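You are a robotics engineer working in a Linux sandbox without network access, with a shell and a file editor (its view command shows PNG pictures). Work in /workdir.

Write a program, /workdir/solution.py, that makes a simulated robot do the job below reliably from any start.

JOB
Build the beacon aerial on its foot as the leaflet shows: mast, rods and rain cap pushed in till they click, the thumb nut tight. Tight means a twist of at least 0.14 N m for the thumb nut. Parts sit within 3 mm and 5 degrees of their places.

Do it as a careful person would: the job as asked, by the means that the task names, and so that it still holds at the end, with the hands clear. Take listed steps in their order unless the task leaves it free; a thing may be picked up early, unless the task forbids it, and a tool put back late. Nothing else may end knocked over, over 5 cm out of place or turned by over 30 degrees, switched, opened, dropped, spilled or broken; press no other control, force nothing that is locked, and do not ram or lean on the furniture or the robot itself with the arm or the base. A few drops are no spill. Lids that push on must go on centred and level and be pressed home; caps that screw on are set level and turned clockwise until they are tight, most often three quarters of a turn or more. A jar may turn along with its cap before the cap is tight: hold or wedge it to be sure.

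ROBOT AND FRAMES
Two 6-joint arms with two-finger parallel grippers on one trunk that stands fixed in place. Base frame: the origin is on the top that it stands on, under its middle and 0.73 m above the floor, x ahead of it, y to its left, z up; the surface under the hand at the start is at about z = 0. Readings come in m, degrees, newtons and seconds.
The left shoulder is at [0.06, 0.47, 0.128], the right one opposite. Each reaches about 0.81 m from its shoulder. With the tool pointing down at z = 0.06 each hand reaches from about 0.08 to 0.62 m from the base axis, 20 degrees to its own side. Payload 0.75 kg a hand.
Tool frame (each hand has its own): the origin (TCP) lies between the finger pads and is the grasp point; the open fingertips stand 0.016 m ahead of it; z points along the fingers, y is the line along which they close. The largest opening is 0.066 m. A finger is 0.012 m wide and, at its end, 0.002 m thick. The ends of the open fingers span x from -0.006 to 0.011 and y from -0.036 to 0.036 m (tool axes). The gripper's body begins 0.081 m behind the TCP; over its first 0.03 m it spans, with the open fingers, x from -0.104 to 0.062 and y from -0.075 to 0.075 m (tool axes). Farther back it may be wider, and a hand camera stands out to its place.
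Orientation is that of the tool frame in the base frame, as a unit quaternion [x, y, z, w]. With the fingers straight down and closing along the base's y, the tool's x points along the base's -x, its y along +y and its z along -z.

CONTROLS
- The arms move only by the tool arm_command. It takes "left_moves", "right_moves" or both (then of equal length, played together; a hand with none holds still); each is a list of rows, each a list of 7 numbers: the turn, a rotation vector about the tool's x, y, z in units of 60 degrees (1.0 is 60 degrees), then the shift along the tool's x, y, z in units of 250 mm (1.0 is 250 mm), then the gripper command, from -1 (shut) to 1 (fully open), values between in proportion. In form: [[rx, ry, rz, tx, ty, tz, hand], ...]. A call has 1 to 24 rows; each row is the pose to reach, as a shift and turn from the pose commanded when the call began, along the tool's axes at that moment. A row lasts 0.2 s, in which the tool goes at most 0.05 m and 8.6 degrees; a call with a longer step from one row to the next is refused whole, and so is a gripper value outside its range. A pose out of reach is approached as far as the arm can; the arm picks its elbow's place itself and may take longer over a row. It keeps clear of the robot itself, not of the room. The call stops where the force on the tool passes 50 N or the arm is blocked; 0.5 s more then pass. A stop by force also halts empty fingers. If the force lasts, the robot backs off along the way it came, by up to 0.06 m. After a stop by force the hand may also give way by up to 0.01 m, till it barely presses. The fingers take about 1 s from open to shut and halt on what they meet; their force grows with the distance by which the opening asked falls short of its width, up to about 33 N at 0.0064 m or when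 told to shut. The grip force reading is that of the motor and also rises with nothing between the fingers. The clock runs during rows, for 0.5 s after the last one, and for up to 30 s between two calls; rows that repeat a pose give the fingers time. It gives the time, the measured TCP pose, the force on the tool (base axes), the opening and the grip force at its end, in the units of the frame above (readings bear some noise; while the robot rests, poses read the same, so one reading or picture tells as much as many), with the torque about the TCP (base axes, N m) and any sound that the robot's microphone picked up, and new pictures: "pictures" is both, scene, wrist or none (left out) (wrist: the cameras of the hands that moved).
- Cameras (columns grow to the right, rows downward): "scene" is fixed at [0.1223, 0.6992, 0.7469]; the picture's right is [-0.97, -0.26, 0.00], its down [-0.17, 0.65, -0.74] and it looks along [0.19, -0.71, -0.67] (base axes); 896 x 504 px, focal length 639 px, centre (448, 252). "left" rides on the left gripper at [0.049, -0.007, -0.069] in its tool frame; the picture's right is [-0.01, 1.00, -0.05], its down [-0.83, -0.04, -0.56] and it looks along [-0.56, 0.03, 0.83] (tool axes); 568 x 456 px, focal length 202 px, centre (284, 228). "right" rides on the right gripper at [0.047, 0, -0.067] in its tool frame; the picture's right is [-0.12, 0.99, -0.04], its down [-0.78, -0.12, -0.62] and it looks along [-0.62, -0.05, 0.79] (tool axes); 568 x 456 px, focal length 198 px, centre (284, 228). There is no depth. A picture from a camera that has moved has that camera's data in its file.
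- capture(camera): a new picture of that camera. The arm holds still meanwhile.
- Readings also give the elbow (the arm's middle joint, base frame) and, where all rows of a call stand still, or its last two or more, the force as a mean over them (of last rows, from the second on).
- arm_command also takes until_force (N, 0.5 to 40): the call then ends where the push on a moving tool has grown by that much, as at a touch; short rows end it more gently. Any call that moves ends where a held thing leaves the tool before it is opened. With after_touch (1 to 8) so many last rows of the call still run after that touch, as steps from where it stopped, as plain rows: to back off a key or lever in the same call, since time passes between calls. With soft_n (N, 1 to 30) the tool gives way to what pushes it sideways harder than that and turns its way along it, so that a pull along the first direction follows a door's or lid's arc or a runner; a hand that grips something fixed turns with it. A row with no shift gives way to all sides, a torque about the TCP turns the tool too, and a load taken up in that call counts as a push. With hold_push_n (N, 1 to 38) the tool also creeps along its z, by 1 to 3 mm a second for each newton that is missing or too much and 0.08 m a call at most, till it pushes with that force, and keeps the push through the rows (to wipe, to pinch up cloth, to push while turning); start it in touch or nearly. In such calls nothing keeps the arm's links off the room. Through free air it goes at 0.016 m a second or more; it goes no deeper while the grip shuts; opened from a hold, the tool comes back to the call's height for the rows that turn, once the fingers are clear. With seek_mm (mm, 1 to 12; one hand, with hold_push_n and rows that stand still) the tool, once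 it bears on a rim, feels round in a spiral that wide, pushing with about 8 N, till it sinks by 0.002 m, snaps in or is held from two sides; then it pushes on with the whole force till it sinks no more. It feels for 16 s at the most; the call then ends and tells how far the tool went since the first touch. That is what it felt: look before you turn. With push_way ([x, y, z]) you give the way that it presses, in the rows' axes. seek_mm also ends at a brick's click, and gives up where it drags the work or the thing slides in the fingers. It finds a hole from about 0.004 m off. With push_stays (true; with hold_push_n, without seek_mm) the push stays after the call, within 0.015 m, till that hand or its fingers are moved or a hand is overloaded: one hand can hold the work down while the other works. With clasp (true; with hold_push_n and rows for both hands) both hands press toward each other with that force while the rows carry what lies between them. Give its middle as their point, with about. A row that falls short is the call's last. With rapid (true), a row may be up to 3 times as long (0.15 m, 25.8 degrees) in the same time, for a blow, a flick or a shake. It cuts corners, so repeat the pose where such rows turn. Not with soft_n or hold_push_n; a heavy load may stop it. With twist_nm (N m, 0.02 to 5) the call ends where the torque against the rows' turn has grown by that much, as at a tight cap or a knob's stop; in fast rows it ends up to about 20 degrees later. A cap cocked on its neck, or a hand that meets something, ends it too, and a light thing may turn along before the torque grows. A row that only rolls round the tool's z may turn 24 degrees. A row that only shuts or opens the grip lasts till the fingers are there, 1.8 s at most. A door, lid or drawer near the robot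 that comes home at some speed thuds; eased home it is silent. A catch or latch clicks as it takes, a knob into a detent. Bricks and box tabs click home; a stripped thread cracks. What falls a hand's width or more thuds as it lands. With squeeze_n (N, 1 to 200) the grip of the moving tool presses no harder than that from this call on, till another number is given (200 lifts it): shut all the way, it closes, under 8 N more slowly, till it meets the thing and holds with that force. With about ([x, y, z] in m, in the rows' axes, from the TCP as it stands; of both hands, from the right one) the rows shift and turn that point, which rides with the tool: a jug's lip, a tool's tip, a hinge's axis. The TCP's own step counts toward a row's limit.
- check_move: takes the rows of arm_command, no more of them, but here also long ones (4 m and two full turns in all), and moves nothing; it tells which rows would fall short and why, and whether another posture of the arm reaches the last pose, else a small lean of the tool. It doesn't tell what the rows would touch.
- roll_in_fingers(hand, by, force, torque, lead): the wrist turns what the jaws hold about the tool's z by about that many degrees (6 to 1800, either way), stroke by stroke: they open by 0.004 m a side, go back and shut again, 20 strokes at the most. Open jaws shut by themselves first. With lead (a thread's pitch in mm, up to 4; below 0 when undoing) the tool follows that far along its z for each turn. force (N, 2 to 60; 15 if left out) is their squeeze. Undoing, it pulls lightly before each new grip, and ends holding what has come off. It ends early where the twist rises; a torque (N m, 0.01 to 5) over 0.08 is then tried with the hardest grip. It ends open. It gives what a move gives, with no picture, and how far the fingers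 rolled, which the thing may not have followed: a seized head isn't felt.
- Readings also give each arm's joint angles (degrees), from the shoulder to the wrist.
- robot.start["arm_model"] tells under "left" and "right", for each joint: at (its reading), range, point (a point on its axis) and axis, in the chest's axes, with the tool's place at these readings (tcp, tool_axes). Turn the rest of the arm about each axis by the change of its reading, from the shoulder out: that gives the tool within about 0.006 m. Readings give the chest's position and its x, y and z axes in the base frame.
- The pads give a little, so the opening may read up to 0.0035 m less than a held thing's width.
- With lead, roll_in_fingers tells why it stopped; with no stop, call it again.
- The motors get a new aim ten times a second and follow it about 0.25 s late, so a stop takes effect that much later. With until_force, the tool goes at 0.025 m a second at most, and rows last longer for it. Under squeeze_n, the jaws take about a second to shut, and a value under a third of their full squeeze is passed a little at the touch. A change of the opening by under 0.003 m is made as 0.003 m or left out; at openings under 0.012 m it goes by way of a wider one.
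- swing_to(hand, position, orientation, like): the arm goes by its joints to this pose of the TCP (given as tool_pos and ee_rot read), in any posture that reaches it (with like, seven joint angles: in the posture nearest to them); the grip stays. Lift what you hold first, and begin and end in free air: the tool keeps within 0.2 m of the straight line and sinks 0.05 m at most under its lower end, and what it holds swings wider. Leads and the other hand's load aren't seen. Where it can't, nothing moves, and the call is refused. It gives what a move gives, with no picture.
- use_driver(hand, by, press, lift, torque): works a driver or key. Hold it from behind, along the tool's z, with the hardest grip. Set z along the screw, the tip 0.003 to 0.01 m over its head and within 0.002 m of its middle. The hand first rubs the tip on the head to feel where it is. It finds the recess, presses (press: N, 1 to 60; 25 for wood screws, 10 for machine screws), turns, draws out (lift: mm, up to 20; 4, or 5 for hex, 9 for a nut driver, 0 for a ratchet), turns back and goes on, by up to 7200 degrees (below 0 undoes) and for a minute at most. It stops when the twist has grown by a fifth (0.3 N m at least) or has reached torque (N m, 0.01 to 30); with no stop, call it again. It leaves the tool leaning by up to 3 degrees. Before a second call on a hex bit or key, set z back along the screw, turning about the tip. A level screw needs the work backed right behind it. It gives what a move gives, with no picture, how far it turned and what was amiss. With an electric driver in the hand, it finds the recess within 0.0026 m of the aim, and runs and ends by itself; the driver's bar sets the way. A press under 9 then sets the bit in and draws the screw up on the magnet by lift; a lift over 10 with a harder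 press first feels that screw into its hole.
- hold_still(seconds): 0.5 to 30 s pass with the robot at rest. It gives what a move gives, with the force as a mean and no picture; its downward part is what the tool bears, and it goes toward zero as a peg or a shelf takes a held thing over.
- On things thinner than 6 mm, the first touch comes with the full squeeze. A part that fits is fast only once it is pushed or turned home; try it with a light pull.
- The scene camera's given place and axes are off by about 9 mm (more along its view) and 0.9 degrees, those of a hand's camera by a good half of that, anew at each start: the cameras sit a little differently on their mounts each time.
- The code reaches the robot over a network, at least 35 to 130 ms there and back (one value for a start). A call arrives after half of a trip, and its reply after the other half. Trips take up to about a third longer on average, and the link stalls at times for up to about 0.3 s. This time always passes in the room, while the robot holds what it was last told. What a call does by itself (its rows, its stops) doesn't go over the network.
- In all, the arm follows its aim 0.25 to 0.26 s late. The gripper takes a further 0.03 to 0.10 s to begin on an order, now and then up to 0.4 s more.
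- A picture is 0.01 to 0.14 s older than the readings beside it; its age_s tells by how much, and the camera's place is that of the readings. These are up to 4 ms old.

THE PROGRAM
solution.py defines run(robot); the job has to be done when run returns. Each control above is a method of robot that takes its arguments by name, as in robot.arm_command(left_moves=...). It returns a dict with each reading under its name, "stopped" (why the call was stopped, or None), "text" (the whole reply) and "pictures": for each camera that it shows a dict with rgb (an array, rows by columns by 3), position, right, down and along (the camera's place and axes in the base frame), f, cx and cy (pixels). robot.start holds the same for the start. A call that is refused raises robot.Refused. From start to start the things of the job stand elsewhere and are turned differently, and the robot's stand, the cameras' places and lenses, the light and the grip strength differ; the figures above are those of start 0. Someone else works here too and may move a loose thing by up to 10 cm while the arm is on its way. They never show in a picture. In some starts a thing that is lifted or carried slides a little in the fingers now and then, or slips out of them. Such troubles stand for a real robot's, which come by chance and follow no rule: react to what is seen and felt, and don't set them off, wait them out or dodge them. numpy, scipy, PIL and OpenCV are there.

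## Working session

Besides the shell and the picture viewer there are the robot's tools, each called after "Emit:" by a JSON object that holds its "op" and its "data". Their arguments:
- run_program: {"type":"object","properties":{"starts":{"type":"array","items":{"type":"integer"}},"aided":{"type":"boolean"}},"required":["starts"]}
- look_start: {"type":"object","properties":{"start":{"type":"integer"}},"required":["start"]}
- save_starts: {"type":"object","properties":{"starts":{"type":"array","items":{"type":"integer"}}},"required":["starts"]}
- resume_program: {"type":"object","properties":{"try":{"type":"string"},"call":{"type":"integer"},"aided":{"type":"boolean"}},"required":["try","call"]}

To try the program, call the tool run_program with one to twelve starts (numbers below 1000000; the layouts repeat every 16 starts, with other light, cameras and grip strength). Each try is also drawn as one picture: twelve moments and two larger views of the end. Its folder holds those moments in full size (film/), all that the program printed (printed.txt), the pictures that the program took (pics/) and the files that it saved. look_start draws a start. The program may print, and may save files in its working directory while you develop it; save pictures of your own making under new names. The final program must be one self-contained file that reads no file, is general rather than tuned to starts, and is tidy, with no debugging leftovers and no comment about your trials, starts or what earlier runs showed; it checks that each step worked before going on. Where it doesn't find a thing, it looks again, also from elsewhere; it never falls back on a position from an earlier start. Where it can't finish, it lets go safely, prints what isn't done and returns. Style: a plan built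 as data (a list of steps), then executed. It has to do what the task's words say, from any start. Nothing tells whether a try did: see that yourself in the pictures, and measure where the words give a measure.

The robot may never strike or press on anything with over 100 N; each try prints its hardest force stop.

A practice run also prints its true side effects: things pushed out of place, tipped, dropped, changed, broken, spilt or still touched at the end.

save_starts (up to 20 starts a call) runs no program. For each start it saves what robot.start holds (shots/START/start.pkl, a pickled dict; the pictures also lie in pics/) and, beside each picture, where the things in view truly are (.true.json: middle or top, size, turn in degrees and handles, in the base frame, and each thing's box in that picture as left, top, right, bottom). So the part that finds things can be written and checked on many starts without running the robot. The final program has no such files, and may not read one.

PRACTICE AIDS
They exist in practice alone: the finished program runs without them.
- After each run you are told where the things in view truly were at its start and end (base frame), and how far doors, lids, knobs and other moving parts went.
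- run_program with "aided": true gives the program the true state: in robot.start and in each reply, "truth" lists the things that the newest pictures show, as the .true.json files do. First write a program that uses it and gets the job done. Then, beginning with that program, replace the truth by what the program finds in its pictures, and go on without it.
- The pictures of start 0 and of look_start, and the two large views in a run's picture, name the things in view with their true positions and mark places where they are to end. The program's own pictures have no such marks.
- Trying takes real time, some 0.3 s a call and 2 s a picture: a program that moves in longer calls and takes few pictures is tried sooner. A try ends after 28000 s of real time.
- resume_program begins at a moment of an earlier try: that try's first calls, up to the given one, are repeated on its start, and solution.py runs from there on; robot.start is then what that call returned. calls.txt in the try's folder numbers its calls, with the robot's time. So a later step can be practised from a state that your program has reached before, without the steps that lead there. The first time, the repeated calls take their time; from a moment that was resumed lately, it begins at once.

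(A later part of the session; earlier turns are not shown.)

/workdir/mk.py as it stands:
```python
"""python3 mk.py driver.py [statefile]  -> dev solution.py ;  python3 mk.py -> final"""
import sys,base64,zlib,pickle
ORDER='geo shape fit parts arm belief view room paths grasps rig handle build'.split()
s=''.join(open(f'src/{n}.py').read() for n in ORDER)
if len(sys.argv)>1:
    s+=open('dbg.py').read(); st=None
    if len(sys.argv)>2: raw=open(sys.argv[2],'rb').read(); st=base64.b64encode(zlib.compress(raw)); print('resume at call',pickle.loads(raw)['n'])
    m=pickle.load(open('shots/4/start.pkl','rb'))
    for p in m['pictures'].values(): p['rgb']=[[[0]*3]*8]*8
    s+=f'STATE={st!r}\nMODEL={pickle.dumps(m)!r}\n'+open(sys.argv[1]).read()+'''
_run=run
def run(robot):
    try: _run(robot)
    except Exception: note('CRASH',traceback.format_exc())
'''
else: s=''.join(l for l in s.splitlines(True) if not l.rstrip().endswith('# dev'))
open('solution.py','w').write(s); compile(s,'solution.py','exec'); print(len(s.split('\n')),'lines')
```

Emit:
{"op": "run_program", "data": {"starts": [77,81,82,83], "aided": true}}

```text
start 77: the program ran to its end; ended at 3158 s after 1958 calls; force stops 0; side effects: none; picture: runs/047_start77/film.png
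truly, at the start (base frame, m): reflector hub middle [0.481, -0.021, 0.004], turned -144.0 degrees; feed hub middle [0.329, 0.134, 0.007], turned -93.0 degrees; aerial mast middle [0.387, -0.147, 0.069], turned 88.0 degrees; reflector rod middle [0.342, 0.378, 0.015], turned -116.0 degrees; reflector rod middle [0.325, 0.344, 0.015], turned -116.0 degrees; reflector rod middle [0.308, 0.31, 0.015], turned -116.0 degrees; reflector rod middle [0.29, 0.276, 0.015], turned -116.0 degrees; dipole rod middle [0.15, -0.226, 0.015], turned -108.0 degrees; dipole rod middle [0.138, -0.262, 0.015], turned -108.0 degrees; dipole rod middle [0.127, -0.298, 0.015], turned -108.0 degrees; dipole rod middle [0.115, -0.335, 0.015], turned -108.0 degrees; thumb nut middle [0.115, 0.041, 0.0], turned 114.0 degrees; rain cap middle [0.396, -0.302, 0.007], turned -83.0 degrees; mast block middle [0.387, -0.147, 0.003], turned -92.0 degrees; reflector rod rack middle [0.333, 0.304, 0.004], turned -116.0 degrees; dipole rod rack middle [0.152, -0.286, 0.004], turned -108.0 degrees
truly, at the end (base frame, m): reflector hub middle [0.299, -0.003, 0.043], turned 134.0 degrees; feed hub middle [0.299, -0.003, 0.166], turned -46.0 degrees; aerial mast middle [0.299, -0.003, 0.124], turned 134.0 degrees; reflector rod middle [0.232, 0.068, 0.043], turned 44.0 degrees; reflector rod middle [0.37, 0.065, 0.043], turned 134.0 degrees; reflector rod middle [0.229, -0.07, 0.043], turned 134.0 degrees; reflector rod middle [0.366, -0.073, 0.043], turned -136.0 degrees; dipole rod middle [0.362, 0.058, 0.163], turned 134.0 degrees; dipole rod middle [0.238, 0.06, 0.163], turned 44.0 degrees; dipole rod middle [0.36, -0.066, 0.163], turned -136.0 degrees; dipole rod middle [0.236, -0.064, 0.163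], turned 134.0 degrees; rain cap middle [0.299, -0.003, 0.191], turned -112.0 degrees; reflector rod rack middle [0.338, 0.317, 0.004], turned -115.0 degrees; dipole rod rack middle [0.153, -0.292, 0.004], turned -107.0 degrees
Trouble: made slip.
Trouble: made slip.
Trouble: made slip.
Trouble: made slip.
Trouble: made slip.
Trouble: made slip.
Trouble: made slip.
Trouble: made slip.
Trouble: made slip.
Trouble: something holds the right hand up.
Trouble: the rain cap does not go in.
Trouble: the left arm stopped: stopped in row 6 (left hand): the held thing left the tool; the commanded pose is now the measured one.
Trouble: the rain cap does not go in.

start 81: the program ran to its end; ended at 638 s after 309 calls; force stops 0; side effects: none; picture: runs/047_start81/film.png
truly, at the start (base frame, m): reflector hub middle [0.534, -0.024, 0.011], turned -170.0 degrees; feed hub middle [0.349, -0.418, 0.014], turned 119.0 degrees; aerial mast middle [0.441, -0.223, 0.079], turned 154.0 degrees; reflector rod middle [0.452, 0.279, 0.022], turned -99.0 degrees; reflector rod middle [0.446, 0.24, 0.022], turned -99.0 degrees; reflector rod middle [0.439, 0.201, 0.022], turned -99.0 degrees; reflector rod middle [0.433, 0.161, 0.022], turned -99.0 degrees; dipole rod middle [0.202, -0.252, 0.022], turned -74.0 degrees; dipole rod middle [0.213, -0.291, 0.022], turned -74.0 degrees; dipole rod middle [0.224, -0.329, 0.022], turned -74.0 degrees; dipole rod middle [0.234, -0.368, 0.022], turned -74.0 degrees; thumb nut middle [0.471, -0.06, 0.006], turned -3.0 degrees; rain cap middle [0.248, -0.044, 0.014], turned -124.0 degrees; reflector rod rack middle [0.454, 0.218, 0.011], turned -99.0 degrees; dipole rod rack middle [0.239, -0.304, 0.011], turned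 -74.0 degrees; mast block middle [0.441, -0.223, 0.009], turned -115.0 degrees
truly, at the end (base frame, m): reflector hub middle [0.483, -0.05, 0.022], turned -118.0 degrees; feed hub middle [0.349, -0.418, 0.014], turned 119.0 degrees; aerial mast middle [0.136, 0.101, 0.071], turned -120.0 degrees; reflector rod middle [0.452, 0.279, 0.022], turned -99.0 degrees; reflector rod middle [0.446, 0.24, 0.022], turned -99.0 degrees; reflector rod middle [0.439, 0.201, 0.022], turned -99.0 degrees; reflector rod middle [0.433, 0.161, 0.022], turned -99.0 degrees; dipole rod middle [0.202, -0.252, 0.022], turned -74.0 degrees; dipole rod middle [0.213, -0.291, 0.022], turned -74.0 degrees; dipole rod middle [0.224, -0.329, 0.022], turned -74.0 degrees; dipole rod middle [0.234, -0.368, 0.022], turned -74.0 degrees; thumb nut middle [0.47, -0.072, 0.006], turned -9.0 degrees; rain cap middle [0.082, -0.222, 0.014], turned -78.0 degrees; dipole rod rack middle [0.239, -0.304, 0.011], turned -74.0 degrees; mast block middle [0.44, -0.226, 0.009], turned -116.0 degrees; reflector rod rack middle [0.454, 0.218, 0.011], turned -99.0 degrees
Trouble: made slip.
Trouble: the reflector hub is nowhere to be seen.
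Trouble: the reflector hub is nowhere to be seen.
Trouble: the reflector hub is nowhere to be seen.
Trouble: the reflector hub is nowhere to be seen.
Trouble: the reflector hub is nowhere to be seen.

start 82: the program ran to its end; ended at 2047 s after 1222 calls; force stops 0; side effects: none; picture: runs/047_start82/film.png
truly, at the start (base frame, m): reflector hub middle [0.102, 0.291, 0.004], turned 155.0 degrees; feed hub middle [0.508, 0.064, 0.007], turned -81.0 degrees; aerial mast middle [0.399, -0.071, 0.07], turned 122.0 degrees; reflector rod middle [0.406, 0.305, 0.015], turned -127.0 degrees; reflector rod middle [0.382, 0.274, 0.015], turned -127.0 degrees; reflector rod middle [0.358, 0.242, 0.015], turned -127.0 degrees; reflector rod middle [0.334, 0.211, 0.015], turned -127.0 degrees; dipole rod middle [0.308, -0.313, 0.015], turned -81.0 degrees; dipole rod middle [0.314, -0.352, 0.015], turned -81.0 degrees; dipole rod middle [0.321, -0.391, 0.015], turned -81.0 degrees; dipole rod middle [0.327, -0.43, 0.015], turned -81.0 degrees; thumb nut middle [0.095, 0.188, -0.001], turned 33.0 degrees; rain cap middle [0.27, 0.1, 0.006], turned -47.0 degrees; mast block middle [0.399, -0.071, 0.002], turned -49.0 degrees; reflector rod rack middle [0.379, 0.251, 0.003], turned -127.0 degrees; leaflet middle [0.655, 0.022, 0.124], turned -92.0 degrees
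truly, at the end (base frame, m): reflector hub middle [0.296, -0.025, 0.043], turned -49.0 degrees; feed hub middle [0.296, -0.025, 0.171], turned -138.0 degrees; aerial mast middle [0.296, -0.025, 0.128], turned 132.0 degrees; reflector rod middle [0.23, 0.05, 0.043], turned 41.0 degrees; reflector rod middle [0.371, 0.041, 0.043], turned -49.0 degrees; reflector rod middle [0.221, -0.091, 0.043], turned 131.0 degrees; reflector rod middle [0.362, -0.1, 0.043], turned -139.0 degrees; dipole rod middle [0.364, 0.035, 0.168], turned -48.0 degrees; dipole rod middle [0.236, 0.043, 0.168], turned 42.0 degrees; dipole rod middle [0.356, -0.092, 0.168], turned -138.0 degrees; dipole rod middle [0.228, -0.085, 0.168], turned 132.0 degrees; rain cap middle [0.296, -0.025, 0.196], turned -19.0 degrees; dipole rod rack middle [0.338, -0.369, 0.003], turned -81.0 degrees
Trouble: made slip.
Trouble: made slip.
Trouble: made slip.
Trouble: made slip.
Trouble: made slip.
Trouble: made slip.
Trouble: the rain cap is nowhere to be seen.
Trouble: the rain cap is nowhere to be seen.
Trouble: the rain cap is nowhere to be seen.

start 83: the program ran to its end; ended at 1862 s after 1044 calls; force stops 0; side effects: none; picture: runs/047_start83/film.png
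truly, at the start (base frame, m): reflector hub middle [0.22, 0.291, 0.005], turned -147.0 degrees; feed hub middle [0.412, -0.011, 0.008], turned -42.0 degrees; aerial mast middle [0.334, -0.141, 0.069], turned 129.0 degrees; reflector rod middle [0.363, 0.378, 0.016], turned -93.0 degrees; reflector rod middle [0.361, 0.34, 0.016], turned -93.0 degrees; reflector rod middle [0.359, 0.303, 0.016], turned -93.0 degrees; reflector rod middle [0.357, 0.266, 0.016], turned -93.0 degrees; dipole rod middle [0.262, -0.261, 0.01], turned -126.0 degrees; dipole rod middle [0.24, -0.291, 0.01], turned -126.0 degrees; dipole rod middle [0.217, -0.321, 0.011], turned -126.0 degrees; dipole rod middle [0.196, -0.352, 0.011], turned -126.0 degrees; thumb nut middle [0.162, 0.139, 0.001], turned -139.0 degrees; rain cap middle [0.278, 0.116, 0.008], turned 150.0 degrees; dipole rod rack middle [0.297, -0.34, 0.005], turned -129.0 degrees; reflector rod rack middle [0.371, 0.321, 0.005], turned -93.0 degrees; mast block middle [0.334, -0.141, 0.003], turned -132.0 degrees
truly, at the end (base frame, m): reflector hub middle [0.297, 0.019, 0.043], turned 41.0 degrees; feed hub middle [0.297, 0.019, 0.164], turned -50.0 degrees; aerial mast middle [0.297, 0.019, 0.123], turned 41.0 degrees; reflector rod middle [0.234, 0.091, 0.043], turned -139.0 degrees; reflector rod middle [0.369, 0.082, 0.043], turned -49.0 degrees; reflector rod middle [0.225, -0.044, 0.043], turned 131.0 degrees; reflector rod middle [0.36, -0.053, 0.043], turned -139.0 degrees; dipole rod middle [0.049, 0.009, -0.002], turned -174.0 degrees; dipole rod middle [0.24, -0.291, 0.01], turned -126.0 degrees; dipole rod middle [0.217, -0.321, 0.011], turned -126.0 degrees; dipole rod middle [0.196, -0.352, 0.011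], turned -126.0 degrees; thumb nut middle [0.297, 0.019, 0.181], turned -64.0 degrees; rain cap middle [0.278, 0.116, 0.008], turned 150.0 degrees; dipole rod rack middle [0.297, -0.34, 0.005], turned -129.0 degrees; reflector rod rack middle [0.371, 0.322, 0.005], turned -93.0 degrees
Trouble: made slip.
Trouble: made slip.
Trouble: made slip.
Trouble: the fingers missed the thumb nut.
Trouble: something holds the left hand up.
Trouble: made slip.
Trouble: the dipole rod 1 is nowhere to be seen.
Trouble: the dipole rod 1 is nowhere to be seen.
Trouble: the dipole rod 1 is nowhere to be seen.
Trouble: the dipole rod 1 is nowhere to be seen.
Trouble: the dipole rod 1 is nowhere to be seen.
```

```bash
cd /workdir && cat > sd.sh <<'E'
#!/bin/bash
for d in "$@"; do echo == $d; grep -A20 CRASH $d/log.txt | tail -6; grep "DRAG\|TROUBLE\|FAILED\|DONE\|LOCATED\|pop" $d/log.txt | grep -v "TROUBLE made slip" | sed 's/DRAGTEST //; s/ [0-9]*s\]/]/' | cut -c1-90 | head -${N:-40}; done
E
chmod +x sd.sh; ./sd.sh runs/047_*
```

```text
== runs/047_start77
[32] LOCATED dipole rod 3 90.5 [  51.  -271.6   21.1] 1.19 1
[38] LOCATED dipole rod 4 90.5 [  38.4 -309.4   21.2] 0.99 1
[168] slip reflector rod 2 8 19 [323.5 118.7 162.1]
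[177] LOCATED reflector rod 2 90.5 [283.4 193.2   8.9] 0.64 1
[234] slip reflector rod 3 5 12 [359.1 188.3 104.3]
[249] LOCATED reflector rod 3 90.5 [301.4 271.   30.1] 1.27 2
[389] slip feed hub 6 12 [314.9  66.  255.2]
[413] LOCATED feed hub 180 [299.8  97.   31.7] 0.56 3
[548] slip thumb nut 6 12 [188.5  37.1 254.7]
[598] LOCATED thumb nut 180 [227.6 -87.6   3.6] 2.55 4
[854] slip dipole rod 1 8 14 [291.4   7.8 250.1]
[886] LOCATED dipole rod 1 90.5 [161.3   3.3   7.5] 1.96 4
[939] slip dipole rod 2 8 28 [ 145.2 -174.8  265.4]
[977] LOCATED dipole rod 2 90.5 [180.8  39.7   4.7] 1.99 4
[983] LOCATED dipole rod 2 90.5 [180.6  40.5   7.7] 0.90 1
[983] DRAG dipole rod 2 left [-89.1  53.8  -0. ] [-13.2  16.5  50.8]
[1053] slip dipole rod 3 4 14 [ 132.9 -221.6  221.5]
[1070] LOCATED dipole rod 3 90.5 [   8.5 -257.    15. ] 1.49 2
[1153] slip dipole rod 4 8 34 [ 130.4 -239.8  108.4]
[1163] LOCATED dipole rod 4 90.5 [  77.3 -238.9   31.1] 1.09 1
[1214] slip rain cap 5 20 [ 389.1 -253.1  257. ]
[1246] LOCATED rain cap 0 [551.2 -84.4 -14.2] 1.12 4
[1353] TROUBLE something holds the right hand up
[1376] LOCATED rain cap 180 [  75.4 -145.6   33.1] 1.26 1
[1607] TROUBLE the rain cap does not go in
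[1631] LOCATED rain cap 0 [ 99.2 175.8   5.9] 0.95 1
[1642] TROUBLE the left arm stopped: stopped in row 6 (left hand): the held thing left the
[1679] LOCATED rain cap 180 [-18.4 190.3  28.8] 0.50 4
[1875] TROUBLE the rain cap does not go in
[1898] LOCATED rain cap 0 [101.4 172.8   5.6] 0.87 1
[1954] ALL DONE False
== runs/047_start81
[94] slip reflector hub 7 20 [447.8 -47.1 137.2]
[139] LOCATED reflector hub 90 [ 91.9 423.   14.3] 0.52 5
[170] TROUBLE the reflector hub is nowhere to be seen
[204] TROUBLE the reflector hub is nowhere to be seen
[238] TROUBLE the reflector hub is nowhere to be seen
[272] TROUBLE the reflector hub is nowhere to be seen
[306] TROUBLE the reflector hub is nowhere to be seen
[306] FAILED 0
== runs/047_start82
[32] LOCATED dipole rod 3 90.5 [ 260.8 -442.    17.5] 0.91 1
[70] LOCATED dipole rod 4 90.5 [ 253.3 -403.3   19.7] 1.07 3
[243] slip reflector rod 3 4 13 [364.3 184.9  93.7]
[283] LOCATED reflector rod 3 90.5 [329.1 251.4  28. ] 1.69 3
[333] slip reflector rod 4 6 31 [320.9 128.3  95.5]
[348] LOCATED reflector rod 4 90.5 [352.5 246.1  16.5] 1.41 2
[447] slip feed hub 2 17 [480.4  93.2 190. ]
[477] LOCATED feed hub 0 [499.5  81.6   0.6] 0.96 3
[488] TEXT ['heard: pop']
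[815] slip dipole rod 3 3 11 [ 350.  -270.2  145.8]
[831] LOCATED dipole rod 3 90.5 [ 294.8 -343.4   21.3] 0.93 2
[920] slip dipole rod 4 2 36 [ 309.5 -392.4  144.9]
[936] LOCATED dipole rod 4 90.5 [ 254.1 -443.9   26.1] 0.86 2
[990] slip rain cap 7 12 [296.3  21.4 286.4]
[1015] TROUBLE the rain cap is nowhere to be seen
[1041] TROUBLE the rain cap is nowhere to be seen
[1067] TROUBLE the rain cap is nowhere to be seen
[1100] LOCATED rain cap 90 [311.2 150.7  23.5] 1.83 4
[1219] ALL DONE True
== runs/047_start83
[157] slip reflector rod 2 3 22 [321.8 256.6 142. ]
[191] LOCATED reflector rod 2 90.5 [285.9 300.3  20.5] 0.72 3
[280] slip reflector rod 4 7 33 [325.2 244.1  96.7]
[320] LOCATED reflector rod 4 90.5 [256.3 146.3   4.6] 0.71 3
[361] LOCATED reflector rod 4 90.5 [251.7 146.   12.8] 0.58 3
[361] DRAG reflector rod 4 left [-27.1  69.9  -0. ] [ 1.8 -0.3 55. ]
[529] slip thumb nut 7 20 [158.7 158.2 277.3]
[538] LOCATED thumb nut 0 [170.3 221.6 -17.9] 1.10 1
[675] TROUBLE the fingers missed the thumb nut
[694] TROUBLE something holds the left hand up
[768] slip dipole rod 1 8 14 [289.6  36.8 258.7]
[797] TROUBLE the dipole rod 1 is nowhere to be seen
[834] LOCATED dipole rod 1 90.5 [ 59.  -64.8  11.5] 0.60 4
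[866] TROUBLE the dipole rod 1 is nowhere to be seen
[905] LOCATED dipole rod 1 90.5 [ 59.7 -64.    8.7] 0.45 4
[943] LOCATED dipole rod 1 90.5 [ 59.5 -64.2   7.6] 0.41 4
[975] TROUBLE the dipole rod 1 is nowhere to be seen
[1008] TROUBLE the dipole rod 1 is nowhere to be seen
[1041] TROUBLE the dipole rod 1 is nowhere to be seen
[1041] FAILED 8
```

```bash
cd /workdir && ls && ls runs | tail -12 && wc -l src/*.py
```

```text
an1.py
an10.py
an11.py
an12.py
an13.py
an14.py
an15.py
an16.py
an17.py
an18.py
an19.py
an2.py
an20.py
an21.py
an22.py
an23.py
an24.py
an25.py
an26.py
an27.py
an28.py
an29.py
an3.py
an30.py
an31.py
an32.py
an33.py
an34.py
an35.py
an36.py
an4.py
an40.py
an41.py
an42.py
an43.py
an44.py
an45.py
an46.py
an47.py
an48.py
an49.py
an5.py
an50.py
an51.py
an52.py
an53.py
an54.py
an55.py
an56.py
an57.py
an58.py
an59.py
an6.py
an60.py
an61.py
an62.py
an63.py
an64.py
an65.py
an66.py
an67.py
an7.py
an70.py
an71.py
an72.py
an73.py
an8.py
an80.py
an81.py
an82.py
an83.py
an84.py
an85.py
an86.py
an87.py
an88.py
an9.py
b242.pkl
cams.pkl
d1.py
d10.py
d11.py
d2.py
d5.py
d6.py
d7.py
d9.py
dbg.py
dev.py
e1.py
ed.py
exp1.py
exp2.py
exp3.py
exp4.py
fing.pkl
kin0.py
lab.py
lay.py
lb.py
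lg.sh
mc.py
mcd.py
mcp.py
mk.py
mont.py
mv.py
none1.txt
o1
o2
old
pics
rng.sh
rp.py
runs
s242.pkl
sd.sh
shots
solution.py
src
st.py
start0
sv.pkl
sv.py
sv2.py
tl.py
v
views.pkl
views_s.pkl
044_start70
045_start70
046_start75
046_start77
046_start78
046_start79
046_start80
046_start81
047_start77
047_start81
047_start82
047_start83
  117 src/arm.py
  157 src/belief.py
  305 src/build.py
  145 src/fit.py
   59 src/geo.py
  322 src/grasps.py
  193 src/handle.py
  107 src/parts.py
   46 src/paths.py
  197 src/rig.py
   68 src/room.py
  153 src/shape.py
  158 src/view.py
 2027 total
```

```bash
cd /workdir && python3 mk.py && wc solution.py && sed -n 1,420p solution.py
```

```text
2009 lines
 2008 12068 97872 solution.py
"""Builds the beacon aerial on its foot.

PLAN lists the steps in the leaflet's order, and Builder carries them out and checks each. Things are found by
fitting their outlines to the pictures of the hands' cameras, which also tell how far the arms are from their readings.
"""

import re
from copy import copy, deepcopy
from dataclasses import dataclass
from functools import cached_property, partial
from itertools import combinations, islice, product, takewhile

import cv2
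import numpy as np
from scipy.spatial.transform import Rotation

rad = np.radians
X, Y, Z = np.eye(3)
DOWN = np.diag([-1.0, 1.0, -1.0])
EDGE_NOISE = 0.7
SLANTS = 8


class Trouble(Exception):
    """A step cannot go on as planned."""


def turn(vector):
    return cv2.Rodrigues(np.asarray(vector, float))[0]


def turn_vector(matrix):
    return Rotation.from_matrix(matrix[:3, :3]).as_rotvec()


def pose(place=(0, 0, 0), axes=np.eye(3)):
    result = np.eye(4)
    result[:3, :3], result[:3, 3] = axes, place
    return result


def inverse(frame):
    return pose(-frame[:3, :3].T @ frame[:3, 3], frame[:3, :3].T)


def apply(frame, points):
    return np.asarray(points) @ frame[:3, :3].T + frame[:3, 3]


def norm(vectors):
    return np.linalg.norm(vectors, axis=-1)


def unit(vectors):
    return vectors / np.maximum(norm(vectors), 1e-12)[..., None]


def wrap(angle):
    return (angle + np.pi) % (2 * np.pi) - np.pi


class Shape:
    """Square, round and domed solids stacked along z, with flat marks on them, given in mm."""

    def __init__(self, solids, marks=(), scale=1.0):
        self.scale, k = scale, scale / 1000
        self.solids = [(kind, half * k, low * k, high * k) for kind, half, low, high in solids]
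        self.marks = [(kind, half * k, np.multiply(place, k), np.array(normal, float))
                      for kind, half, place, normal in marks]

    def edges(self, eye, step):
        """Points on the outlines as seen from eye, with their directions. Loops too small for the step are left out."""
        smooth = [z for kind, _, *ends in self.solids for z in ends if kind == "dome"]
        rims = [(kind, half, Z * z, Z) for kind, half, *ends in self.solids for z in ends if z not in smooth]
        pieces = [loop(*each, step) for each in self.marks + rims if each[1] > 0.75 * step]
        for kind, half, low, high in self.solids:
            if kind == "dome":
                pieces.append(skyline(half, low, high, eye, step))
                continue
            if kind == "square":
                angles, radius = rad([45, 135, 225, 315]), half * np.sqrt(2)
            else:
                aside = np.arccos(half / max(norm(eye[:2]), half))
                angles, radius = np.arctan2(eye[1], eye[0]) + np.array([-aside, aside]), half
            for angle in angles:
                corner = radius * np.array([np.cos(angle), np.sin(angle), 0])
                pieces.append(line(corner + Z * low, corner + Z * high, step * max(1, (high - low) / (10 * half))))
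        return [np.vstack(column) for column in zip(*pieces)]

    def hides(self, eye, points):
        """Which points lie behind or inside the solids."""
        rays = points - eye
        rays = np.where(np.abs(rays) < 1e-9, 1e-9, rays)
        hidden = np.zeros(len(points), bool)
        for kind, half, low, high in self.solids:
            half, low, high = half - 1e-4, low + 1e-4, high - 1e-4
            a, b = ([-half, -half, low] - eye) / rays, ([half, half, high] - eye) / rays
            enter, leave = np.minimum(a, b).max(1), np.maximum(a, b).min(1)
            if kind != "square":
                stretch = np.array([1, 1, half / (high - low) * (kind == "dome")])
                start, square = (eye - low * Z) * stretch, rays ** 2 @ stretch ** 2
                middle = -(rays @ (start * stretch)) / square
                within = np.sqrt(np.maximum(middle ** 2 - (start @ start - half ** 2) / square, 0))
                enter, leave = np.maximum(enter, middle - within), np.minimum(leave, middle + within)
            hidden |= (enter < leave) & (enter < 1) & (leave > 0)
        return hidden

    def distance(self, points):
        """How far the points lie outside the solids."""
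        square, radial = np.abs(points[:, :2]).max(1), norm(points[:, :2])
        return np.min([np.maximum((square if kind == "square" else radial) - half,
                                  np.maximum(low - points[:, 2], points[:, 2] - high))
                       for kind, half, low, high in self.solids], 0)


def line(start, end, step):
    count = max(2, int(norm(end - start) / step))
    return start + np.outer((np.arange(count) + 0.5) / count, end - start), np.tile(unit(end - start), (count, 1))


def loop(kind, half, place, normal, step):
    v = unit(np.cross(normal, X if abs(normal[0]) < 0.5 else Y))
    u = np.cross(v, normal)
    if kind == "square":
        corners = [place + half * (a * u + b * v) for a, b in ((1, 1), (-1, 1), (-1, -1), (1, -1))]
        sides = [line(corners[i - 1], corners[i], step) for i in range(4)]
        return [np.vstack(column) for column in zip(*sides)]
    angles = np.linspace(0, 2 * np.pi, int(2 * np.pi * half / step), endpoint=False)
    cos, sin = np.cos(angles)[:, None], np.sin(angles)[:, None]
    return place + half * (cos * u + sin * v), cos * v - sin * u


def skyline(half, low, high, eye, step):
    """The outline of a dome: that of a ball, squashed."""
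    stretch = np.array([1, 1, half / (high - low)])
    eye = (eye - low * Z) * stretch
    near = half ** 2 / (eye @ eye)
    points, directions = loop("round", half * np.sqrt(abs(1 - near)), near * eye, unit(eye), step)
    above = points[:, 2] > 0
    return points[above] / stretch + low * Z, unit(directions[above] / stretch)


def slant_of(normals):
    return np.rint(np.arctan2(normals[..., 1], normals[..., 0]) * SLANTS / np.pi).astype(int) % SLANTS


def edge_gaps(rgb, shown):
    """For each slant, how far each pixel is from an edge of about that slant, in quarters of a pixel."""
    slopes = [cv2.Sobel(24 * np.sqrt(rgb + 40), -1, *order, scale=1 / 8) for order in ((1, 0), (0, 1))]
    xx, xy, yy = (np.einsum("ijk,ijk->ij", slopes[i], slopes[j]) / 3 for i, j in ((0, 0), (0, 1), (1, 1)))
    strength, angle = np.sqrt(xx + yy), np.arctan2(2 * xy, xx - yy) / 2
    edges = cv2.Canny(*(np.int16(100 * strength * part(angle)) for part in (np.cos, np.sin)), 250, 400, L2gradient=True)
    edges = (edges > 0) & shown & (strength > 0.35 * cv2.dilate(strength, np.ones((5, 5))))
    others = (~edges | (np.abs(np.sin(angle - slant)) > 0.36) for slant in np.float32(np.arange(SLANTS) * np.pi / SLANTS))
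    return np.array([cv2.convertScaleAbs(cv2.distanceTransform(np.uint8(each), cv2.DIST_L2, 3), alpha=4) for each in others])


def nearness(gaps, width):
    """1 on an edge, a half at width pixels from it."""
    return 1 / (1 + (gaps / np.float32(4 * width)) ** 2)


class Picture:
    """One picture with its lens. Points are given in the camera's frame."""

    def __init__(self, data):
        self.rgb = cv2.GaussianBlur(np.asarray(data["rgb"], np.float32), (0, 0), 0.6)
        self.focal, self.centre = data["f"], np.array([data["cx"], data["cy"]]) - 0.5
        self.size = np.array(self.rgb.shape[1::-1])
        axes = Rotation.from_matrix(np.column_stack([data["right"], data["down"], data["along"]]))
        self.stated = pose(data["position"], axes.as_matrix())
        self.free = np.ones(self.rgb.shape[:2], np.uint8)

    def pixels(self, points):
        return self.centre + self.focal * points[..., :2] / np.maximum(points[..., 2:], 1e-3)

    def normals(self, points, directions):
        along = unit(self.pixels(points + 1e-4 * directions) - self.pixels(points))
        return along[:, ::-1] * [1, -1]

    def shows(self, pixels):
        inside = ((pixels > 3) & (pixels < self.size - 4)).all(-1)
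        spot = np.clip(np.rint(pixels), 0, self.size - 1).astype(int)
        return inside & (self.free[spot[..., 1], spot[..., 0]] > 0)

    def colours(self, pixels):
        grid = np.asarray(pixels, np.float32)
        found = cv2.remap(self.rgb, grid.reshape(len(grid), -1, 2), None, cv2.INTER_LINEAR,
                          borderMode=cv2.BORDER_REPLICATE)
        return found.reshape(grid.shape[:-1] + (3,))

    @cached_property
    def edge_gaps(self):
        return edge_gaps(self.rgb, self.free > 0)

    def nearness(self, pixels, slants, width):
        """How well each pixel lies on an edge of its slant."""
        spot = np.clip(pixels + 0.5, 0, self.size - 1).astype(int)
        return nearness(self.edge_gaps[slants, spot[..., 1], spot[..., 0]], width)

    def crossings(self, pixels, normals, reach):
        """Offsets and strengths of the colour steps along each normal."""
        offsets = np.arange(-reach - 1, reach + 1.25, 0.5)
        grid = pixels[:, None] + offsets[:, None] * normals[:, None]
        aside = (normals[:, ::-1] * [1, -1])[:, None]
        profile = sum(self.colours(grid + k * aside) for k in (-1.2, -0.4, 0.4, 1.2)) / 4
        slope = norm(profile[:, 2:] - profile[:, :-2]) / np.sqrt(3)
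        before, here, after = slope[:, :-2], slope[:, 1:-1], slope[:, 2:]
        strength = here * np.sqrt(140 / (40 + profile[:, 2:-2].mean(2)))
        peak = (here >= before) & (here > after) & (strength > 0.35 * cv2.dilate(strength, np.ones((1, 11), np.uint8)))
        shift = 0.25 * (after - before) / np.maximum(2 * here - before - after, 1e-6)
        return offsets[2:-2] + np.where(peak, shift, 0), np.where(peak, strength, 0)


class Fingers:
    """Both fingers at one opening, in the tool frame. Corners are (x, outward, z) in mm."""

    OUTLINES = (((8.2, 0.05, 16), (0.4, 0.05, 16)), ((-1.3, 0.3, 14), (-22.7, 6.16, -44.5)),
                ((9.4, 2.0, 15), (15.3, 15.05, -14.5)))
    HULL = ((9.2, 0, 16), (-0.6, 0, 16), (9.2, 1.6, 16), (23.4, 33, -55), (-30, 8.2, -65), (15, 8.2, -65), (15, 40, -65))

    def __init__(self, width):
        self.width, self.scale = width, 1.0

    def corners(self, corners, side):
        return (np.array(corners) / 1000 + Y * self.width / 2) * [1, side, 1]

    def edges(self, eye, step):
        pieces = [line(*self.corners(ends, side), step / 2) for side in (1, -1) for ends in self.OUTLINES]
        return [np.vstack(column) for column in zip(*pieces)]

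    def hides(self, eye, points):
        return np.zeros(len(points), bool)

    def cover(self, picture, tool):
        """Marks the pixels that the fingers take up."""
        for side in (1, -1):
            outline = picture.pixels(apply(tool, self.corners(self.HULL, side)))
            cv2.fillConvexPoly(picture.free, cv2.convexHull(np.rint(outline).astype(np.int32)), 0)
        picture.free = cv2.erode(picture.free, np.ones((7, 7), np.uint8))


def nudge(step):
    return pose(step[:3], turn(step[3:]))


def twist(frame):
    return np.r_[frame[:3, 3], turn_vector(frame)]


def adjoint(frame):
    """Carries a small shift and turn from a frame to the frame it is given in."""
    axes = frame[:3, :3]
    return np.block([[axes, np.cross(frame[:3, 3], axes.T).T], [np.zeros((3, 3)), axes]])


def spread(mm, degrees):
    """Covariance of a pose from its standard deviations."""
    return np.diag(np.r_[np.ones(3) * mm / 1000, np.ones(3) * rad(degrees)] ** 2)


def carried(covariance, frame):
    return adjoint(frame) @ covariance @ adjoint(frame).T


def visible(picture, points, bodies):
    seen = (points[:, 2] > 0.015) & picture.shows(picture.pixels(points))
    for shape, frame in bodies:
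        back = inverse(frame)
        seen[seen] = ~shape.hides(back[:3, 3], apply(back, points[seen]))
    return seen


def outline(picture, shape, frame, blockers=(), spacing=4):
    """The visible edge points of a shape, with their normals in the picture. Blockers are (shape, frame) pairs."""
    points, directions = shape.edges(inverse(frame)[:3, 3], max(norm(frame[:3, 3]), 0.07) * spacing / picture.focal)
    points, directions = apply(frame, points), directions @ frame[:3, :3].T
    seen = visible(picture, points, [(shape, frame), *blockers]) & (norm(np.cross(unit(points), directions)) > 0.15)
    return points[seen], picture.normals(points[seen], directions[seen])


def pixel_rates(picture, points, frame):
    """How the points' pixels move with a small shift and turn of their frame."""
    rates = np.zeros((len(points), 2, 3))
    rates[:, 0, 0] = rates[:, 1, 1] = 1
    rates[:, :, 2] = -points[:, :2] / points[:, 2:]
    rates = rates @ frame[:3, :3] * (picture.focal / points[:, 2])[:, None, None]
    return np.concatenate([rates, np.cross(apply(inverse(frame), points)[:, None], rates)], 2)


def coarse_step(picture, points, normals, rates, frame, prior):
    """Searches the prior's range for the step that lays most edge points on edges of their own slant."""
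    root = np.linalg.cholesky(prior)
    _, gains, modes = np.linalg.svd(rates @ root / np.sqrt(len(rates)), full_matrices=False)
    steps, some = modes @ root.T, slice(None, None, len(points) // 70 + 1)
    points, slants = np.float32(points[some]), slant_of(normals[some])
    own = apply(inverse(frame), points)
    moves = np.float32([(step[:3] + np.cross(step[3:], own)) @ frame[:3, :3].T for step in steps])
    draws, width = np.random.default_rng(0), max(1.5, gains[0] / 3)
    kept = int(np.clip(6 * gains[0], 20, 80))
    tries = np.vstack([np.zeros(6), 1.1 * draws.standard_normal((40 * kept, 6))])
    while True:
        pixels = picture.pixels(points + np.tensordot(np.float32(tries), moves, 1))
        best = tries[np.argsort(0.004 * (tries ** 2).sum(1) - picture.nearness(pixels, slants, width).mean(1))[:kept]]
        if width < 1.2:
            return best[0] @ steps
        jitter = np.minimum(0.6 * width / gains, 0.5) * draws.standard_normal((12 * kept, 6))
        tries, width = np.vstack([best, np.repeat(best, 12, 0) + jitter]), 0.85 * width


@dataclass
class Fit:
    """A pose in the camera's frame, what the picture alone knows of it, and the share of edges found."""

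    frame: np.ndarray
    information: np.ndarray
    share: float
    count: int
    size: float


def fit(picture, shape, guess, prior, blockers=()):
    """Lays the edges of a shape on those in the picture."""
    frame, result = guess, Fit(guess, np.zeros((6, 6)), 0.0, 0, shape.scale)
    pull = np.linalg.inv(prior)
    for width in (None, None, 1.6, 0.9, 0.6):
        points, normals = outline(picture, shape, frame, blockers, 3 if width else 4)
        if len(points) < 10:
            return result
        rates = np.einsum("ni,nij->nj", normals, pixel_rates(picture, points, frame))
        if width is None:
            frame = frame @ nudge(coarse_step(picture, points, normals, rates, frame, prior))
            continue
        offsets, strength = picture.crossings(picture.pixels(points), normals, 4)
        trust = np.where(strength > 1.5, strength / (strength + 6), 0)
        step, rows, gone = np.zeros(6), np.arange(len(points)), twist(inverse(guess) @ frame)
        for _ in range(5):
            misses = offsets - (rates @ step)[:, None]
            weights = trust / (1 + (misses / width) ** 2) ** 2
            pick = weights.argmax(1)
            weighted = rates.T * weights[rows, pick] / EDGE_NOISE ** 2
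            step = np.linalg.solve(weighted @ rates + pull, weighted @ offsets[rows, pick] - pull @ gone)
        frame = frame @ nudge(step)
        found = (np.abs(misses[rows, pick]) < 0.8) & (strength[rows, pick] > 2.5)
        found &= picture.nearness(picture.pixels(points), slant_of(normals), 2.1) > 0.5
        result = Fit(frame, weighted @ rates, found.mean(), int(found.sum()), shape.scale)
    return result


def true_mount(picture, fingers, stated):
    """Where a camera sits on its hand: there the outline of the fingers lies on the starkest edges."""
    def contrast(found):
        points, normals = outline(picture, fingers, found.frame)
        return picture.crossings(picture.pixels(points), normals, 1)[1].max(1).mean()

    guesses = [inverse(stated) @ pose(0.007 * way) for way in (0 * X, X, Y, Z, -X, -Y, -Z)]
    return inverse(max((fit(picture, fingers, guess, carried(spread(4, 0.33), stated)) for guess in guesses), key=contrast).frame)


SOCKETS = [("round", 3, 25 * side + 12.5 * Z, side) for side in (X, Y, -X, -Y)]
BORE = [("square", 8.8, 0 * Z, Z), ("square", 7.3, 26 * Z, Z)]
ROD = [("round", 2.4, 0.8, 12.1), ("round", 6.4, 12.1, 39.9)]
SOLIDS = {
    "foot": [("square", 55, 0, 6), ("round", 19.8, 6, 38), ("square", 7, 38, 86)],
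    "reflector hub": [("square", 25, 0, 26)],
    "feed hub": [("square", 25, 0, 26), ("round", 17.5, 26, 32)],
    "mast": [("square", 11, 0, 100.5), ("square", 7, 100.5, 123), ("round", 2.8, 123, 145)],
    "block": [("square", 25, 0, 8), ("square", 7, 8, 22)],
    "thumb nut": [("round", 8, 0, 7.4), ("round", 13, 7.4, 15.9)],
    "rain cap": [("round", 21, 0, 25.2), ("dome", 19.9, 25.2, 31.7)],
    "reflector rod": ROD + [("round", 4, 39.9, 177.5)],
    "dipole rod": ROD + [("round", 4, 39.9, 157.5)],
}
MARKS = {
    "foot": [("round", 2.8, (x, y, 9), Z) for x in (43, -43) for y in (43, -43)],
    "reflector hub": BORE,
    "feed hub": [("round", 14.8, 32 * Z, Z), *BORE, *SOCKETS],
    "thumb nut": [("round", 2.8, 0 * Z, Z), ("round", 2.8, 15.9 * Z, Z)],
    "rain cap": [("round", 17.6, 0 * Z, Z), ("round", 19.1, 27.2 * Z, Z)],
    "reflector rod": [("round", 1.6, 0 * Z, Z)],
    "dipole rod": [("round", 1.6, 0 * Z, Z)],
}
# Ranges of brightness, red over blue and both over green, as logarithms against the table's colour.
TINTS = {
    "grey": ((-0.9, -0.7, -0.2), (0.6, -0.09, 0.33)),
    "black": ((-2.8, -0.7, -0.2), (0.05, -0.08, 0.33)),
    "white": ((-0.3, -0.7, -0.2), (1.4, -0.04, 0.33)),
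    "glare": ((0.1, -0.7, -0.2), (1.4, -0.03, 0.33)),
    "silver": ((-0.5, -0.7, -0.2), (1.4, -0.05, 0.33)),
    "brass": ((-1.0, 0.02, -1.4), (1.2, 1.4, 0.05)),
    "plug": ((-1.0, -0.12, -1.2), (1.2, 1.2, 0.06)),
    "orange": ((-0.9, 0.25, -2.0), (1.2, 3.0, 0.9)),
    "red": ((-1.3, 0.1, 0.25), (0.9, 3.0, 3.5)),
}
RING = np.array([turn(Z * rad(angle))[0] for angle in range(0, 360, 45)])
SLEEVE = np.array(list(product([0], (-3.5, 3.5), (18, 26, 34))))
PATCHES = {
    "foot": {"grey": 38 * RING + 6 * Z},
    "reflector hub": {"black": 18 * RING + 26 * Z},
    "feed hub": {"white": 22 * RING + 26 * Z},
    "mast": {"silver": 9 * RING[::2] + 100 * Z},
    "thumb nut": {"brass or glare": 8 * RING + 16 * Z},
    "rain cap": {"orange": 13 * RING + 24 * Z},
    "reflector rod": {"black": SLEEVE, "plug": np.outer([3, 5, 7], Z), "silver": np.outer([48, 60, 72, 84], Z)},
    "dipole rod": {"red or orange": SLEEVE, "plug or glare": np.outer([3, 5, 7], Z)},
}
# The tilts from upright, in degrees, at which a part may come to rest after a fall.
FALLEN_TILTS = {"reflector hub": (90, 180), "feed hub": (90, 180), "mast": (90,), "thumb nut": (52, 90, 180), "rain cap": (90, 180)}
# The share of a thing's edges that clutter can show, and the least share that a fit near its known place must find.
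CLUTTER_SHARES = {"reflector rod": 0.43, "dipole rod": 0.5}
LEAST_SHARES = {"reflector rod": 0.38, "dipole rod": 0.5}
GRIP_HEIGHTS = {"foot": 0, "reflector hub": 13, "feed hub": 13, "mast": 80, "thumb nut": 10, "rain cap": 13,
                "reflector rod": 31, "dipole rod": 31}
HOLDER_HEIGHTS = {"mast": 8, "reflector rod": 13.6, "dipole rod": 13.6}


def kind_of(name):
    return name.rstrip(" 0123456789")
```

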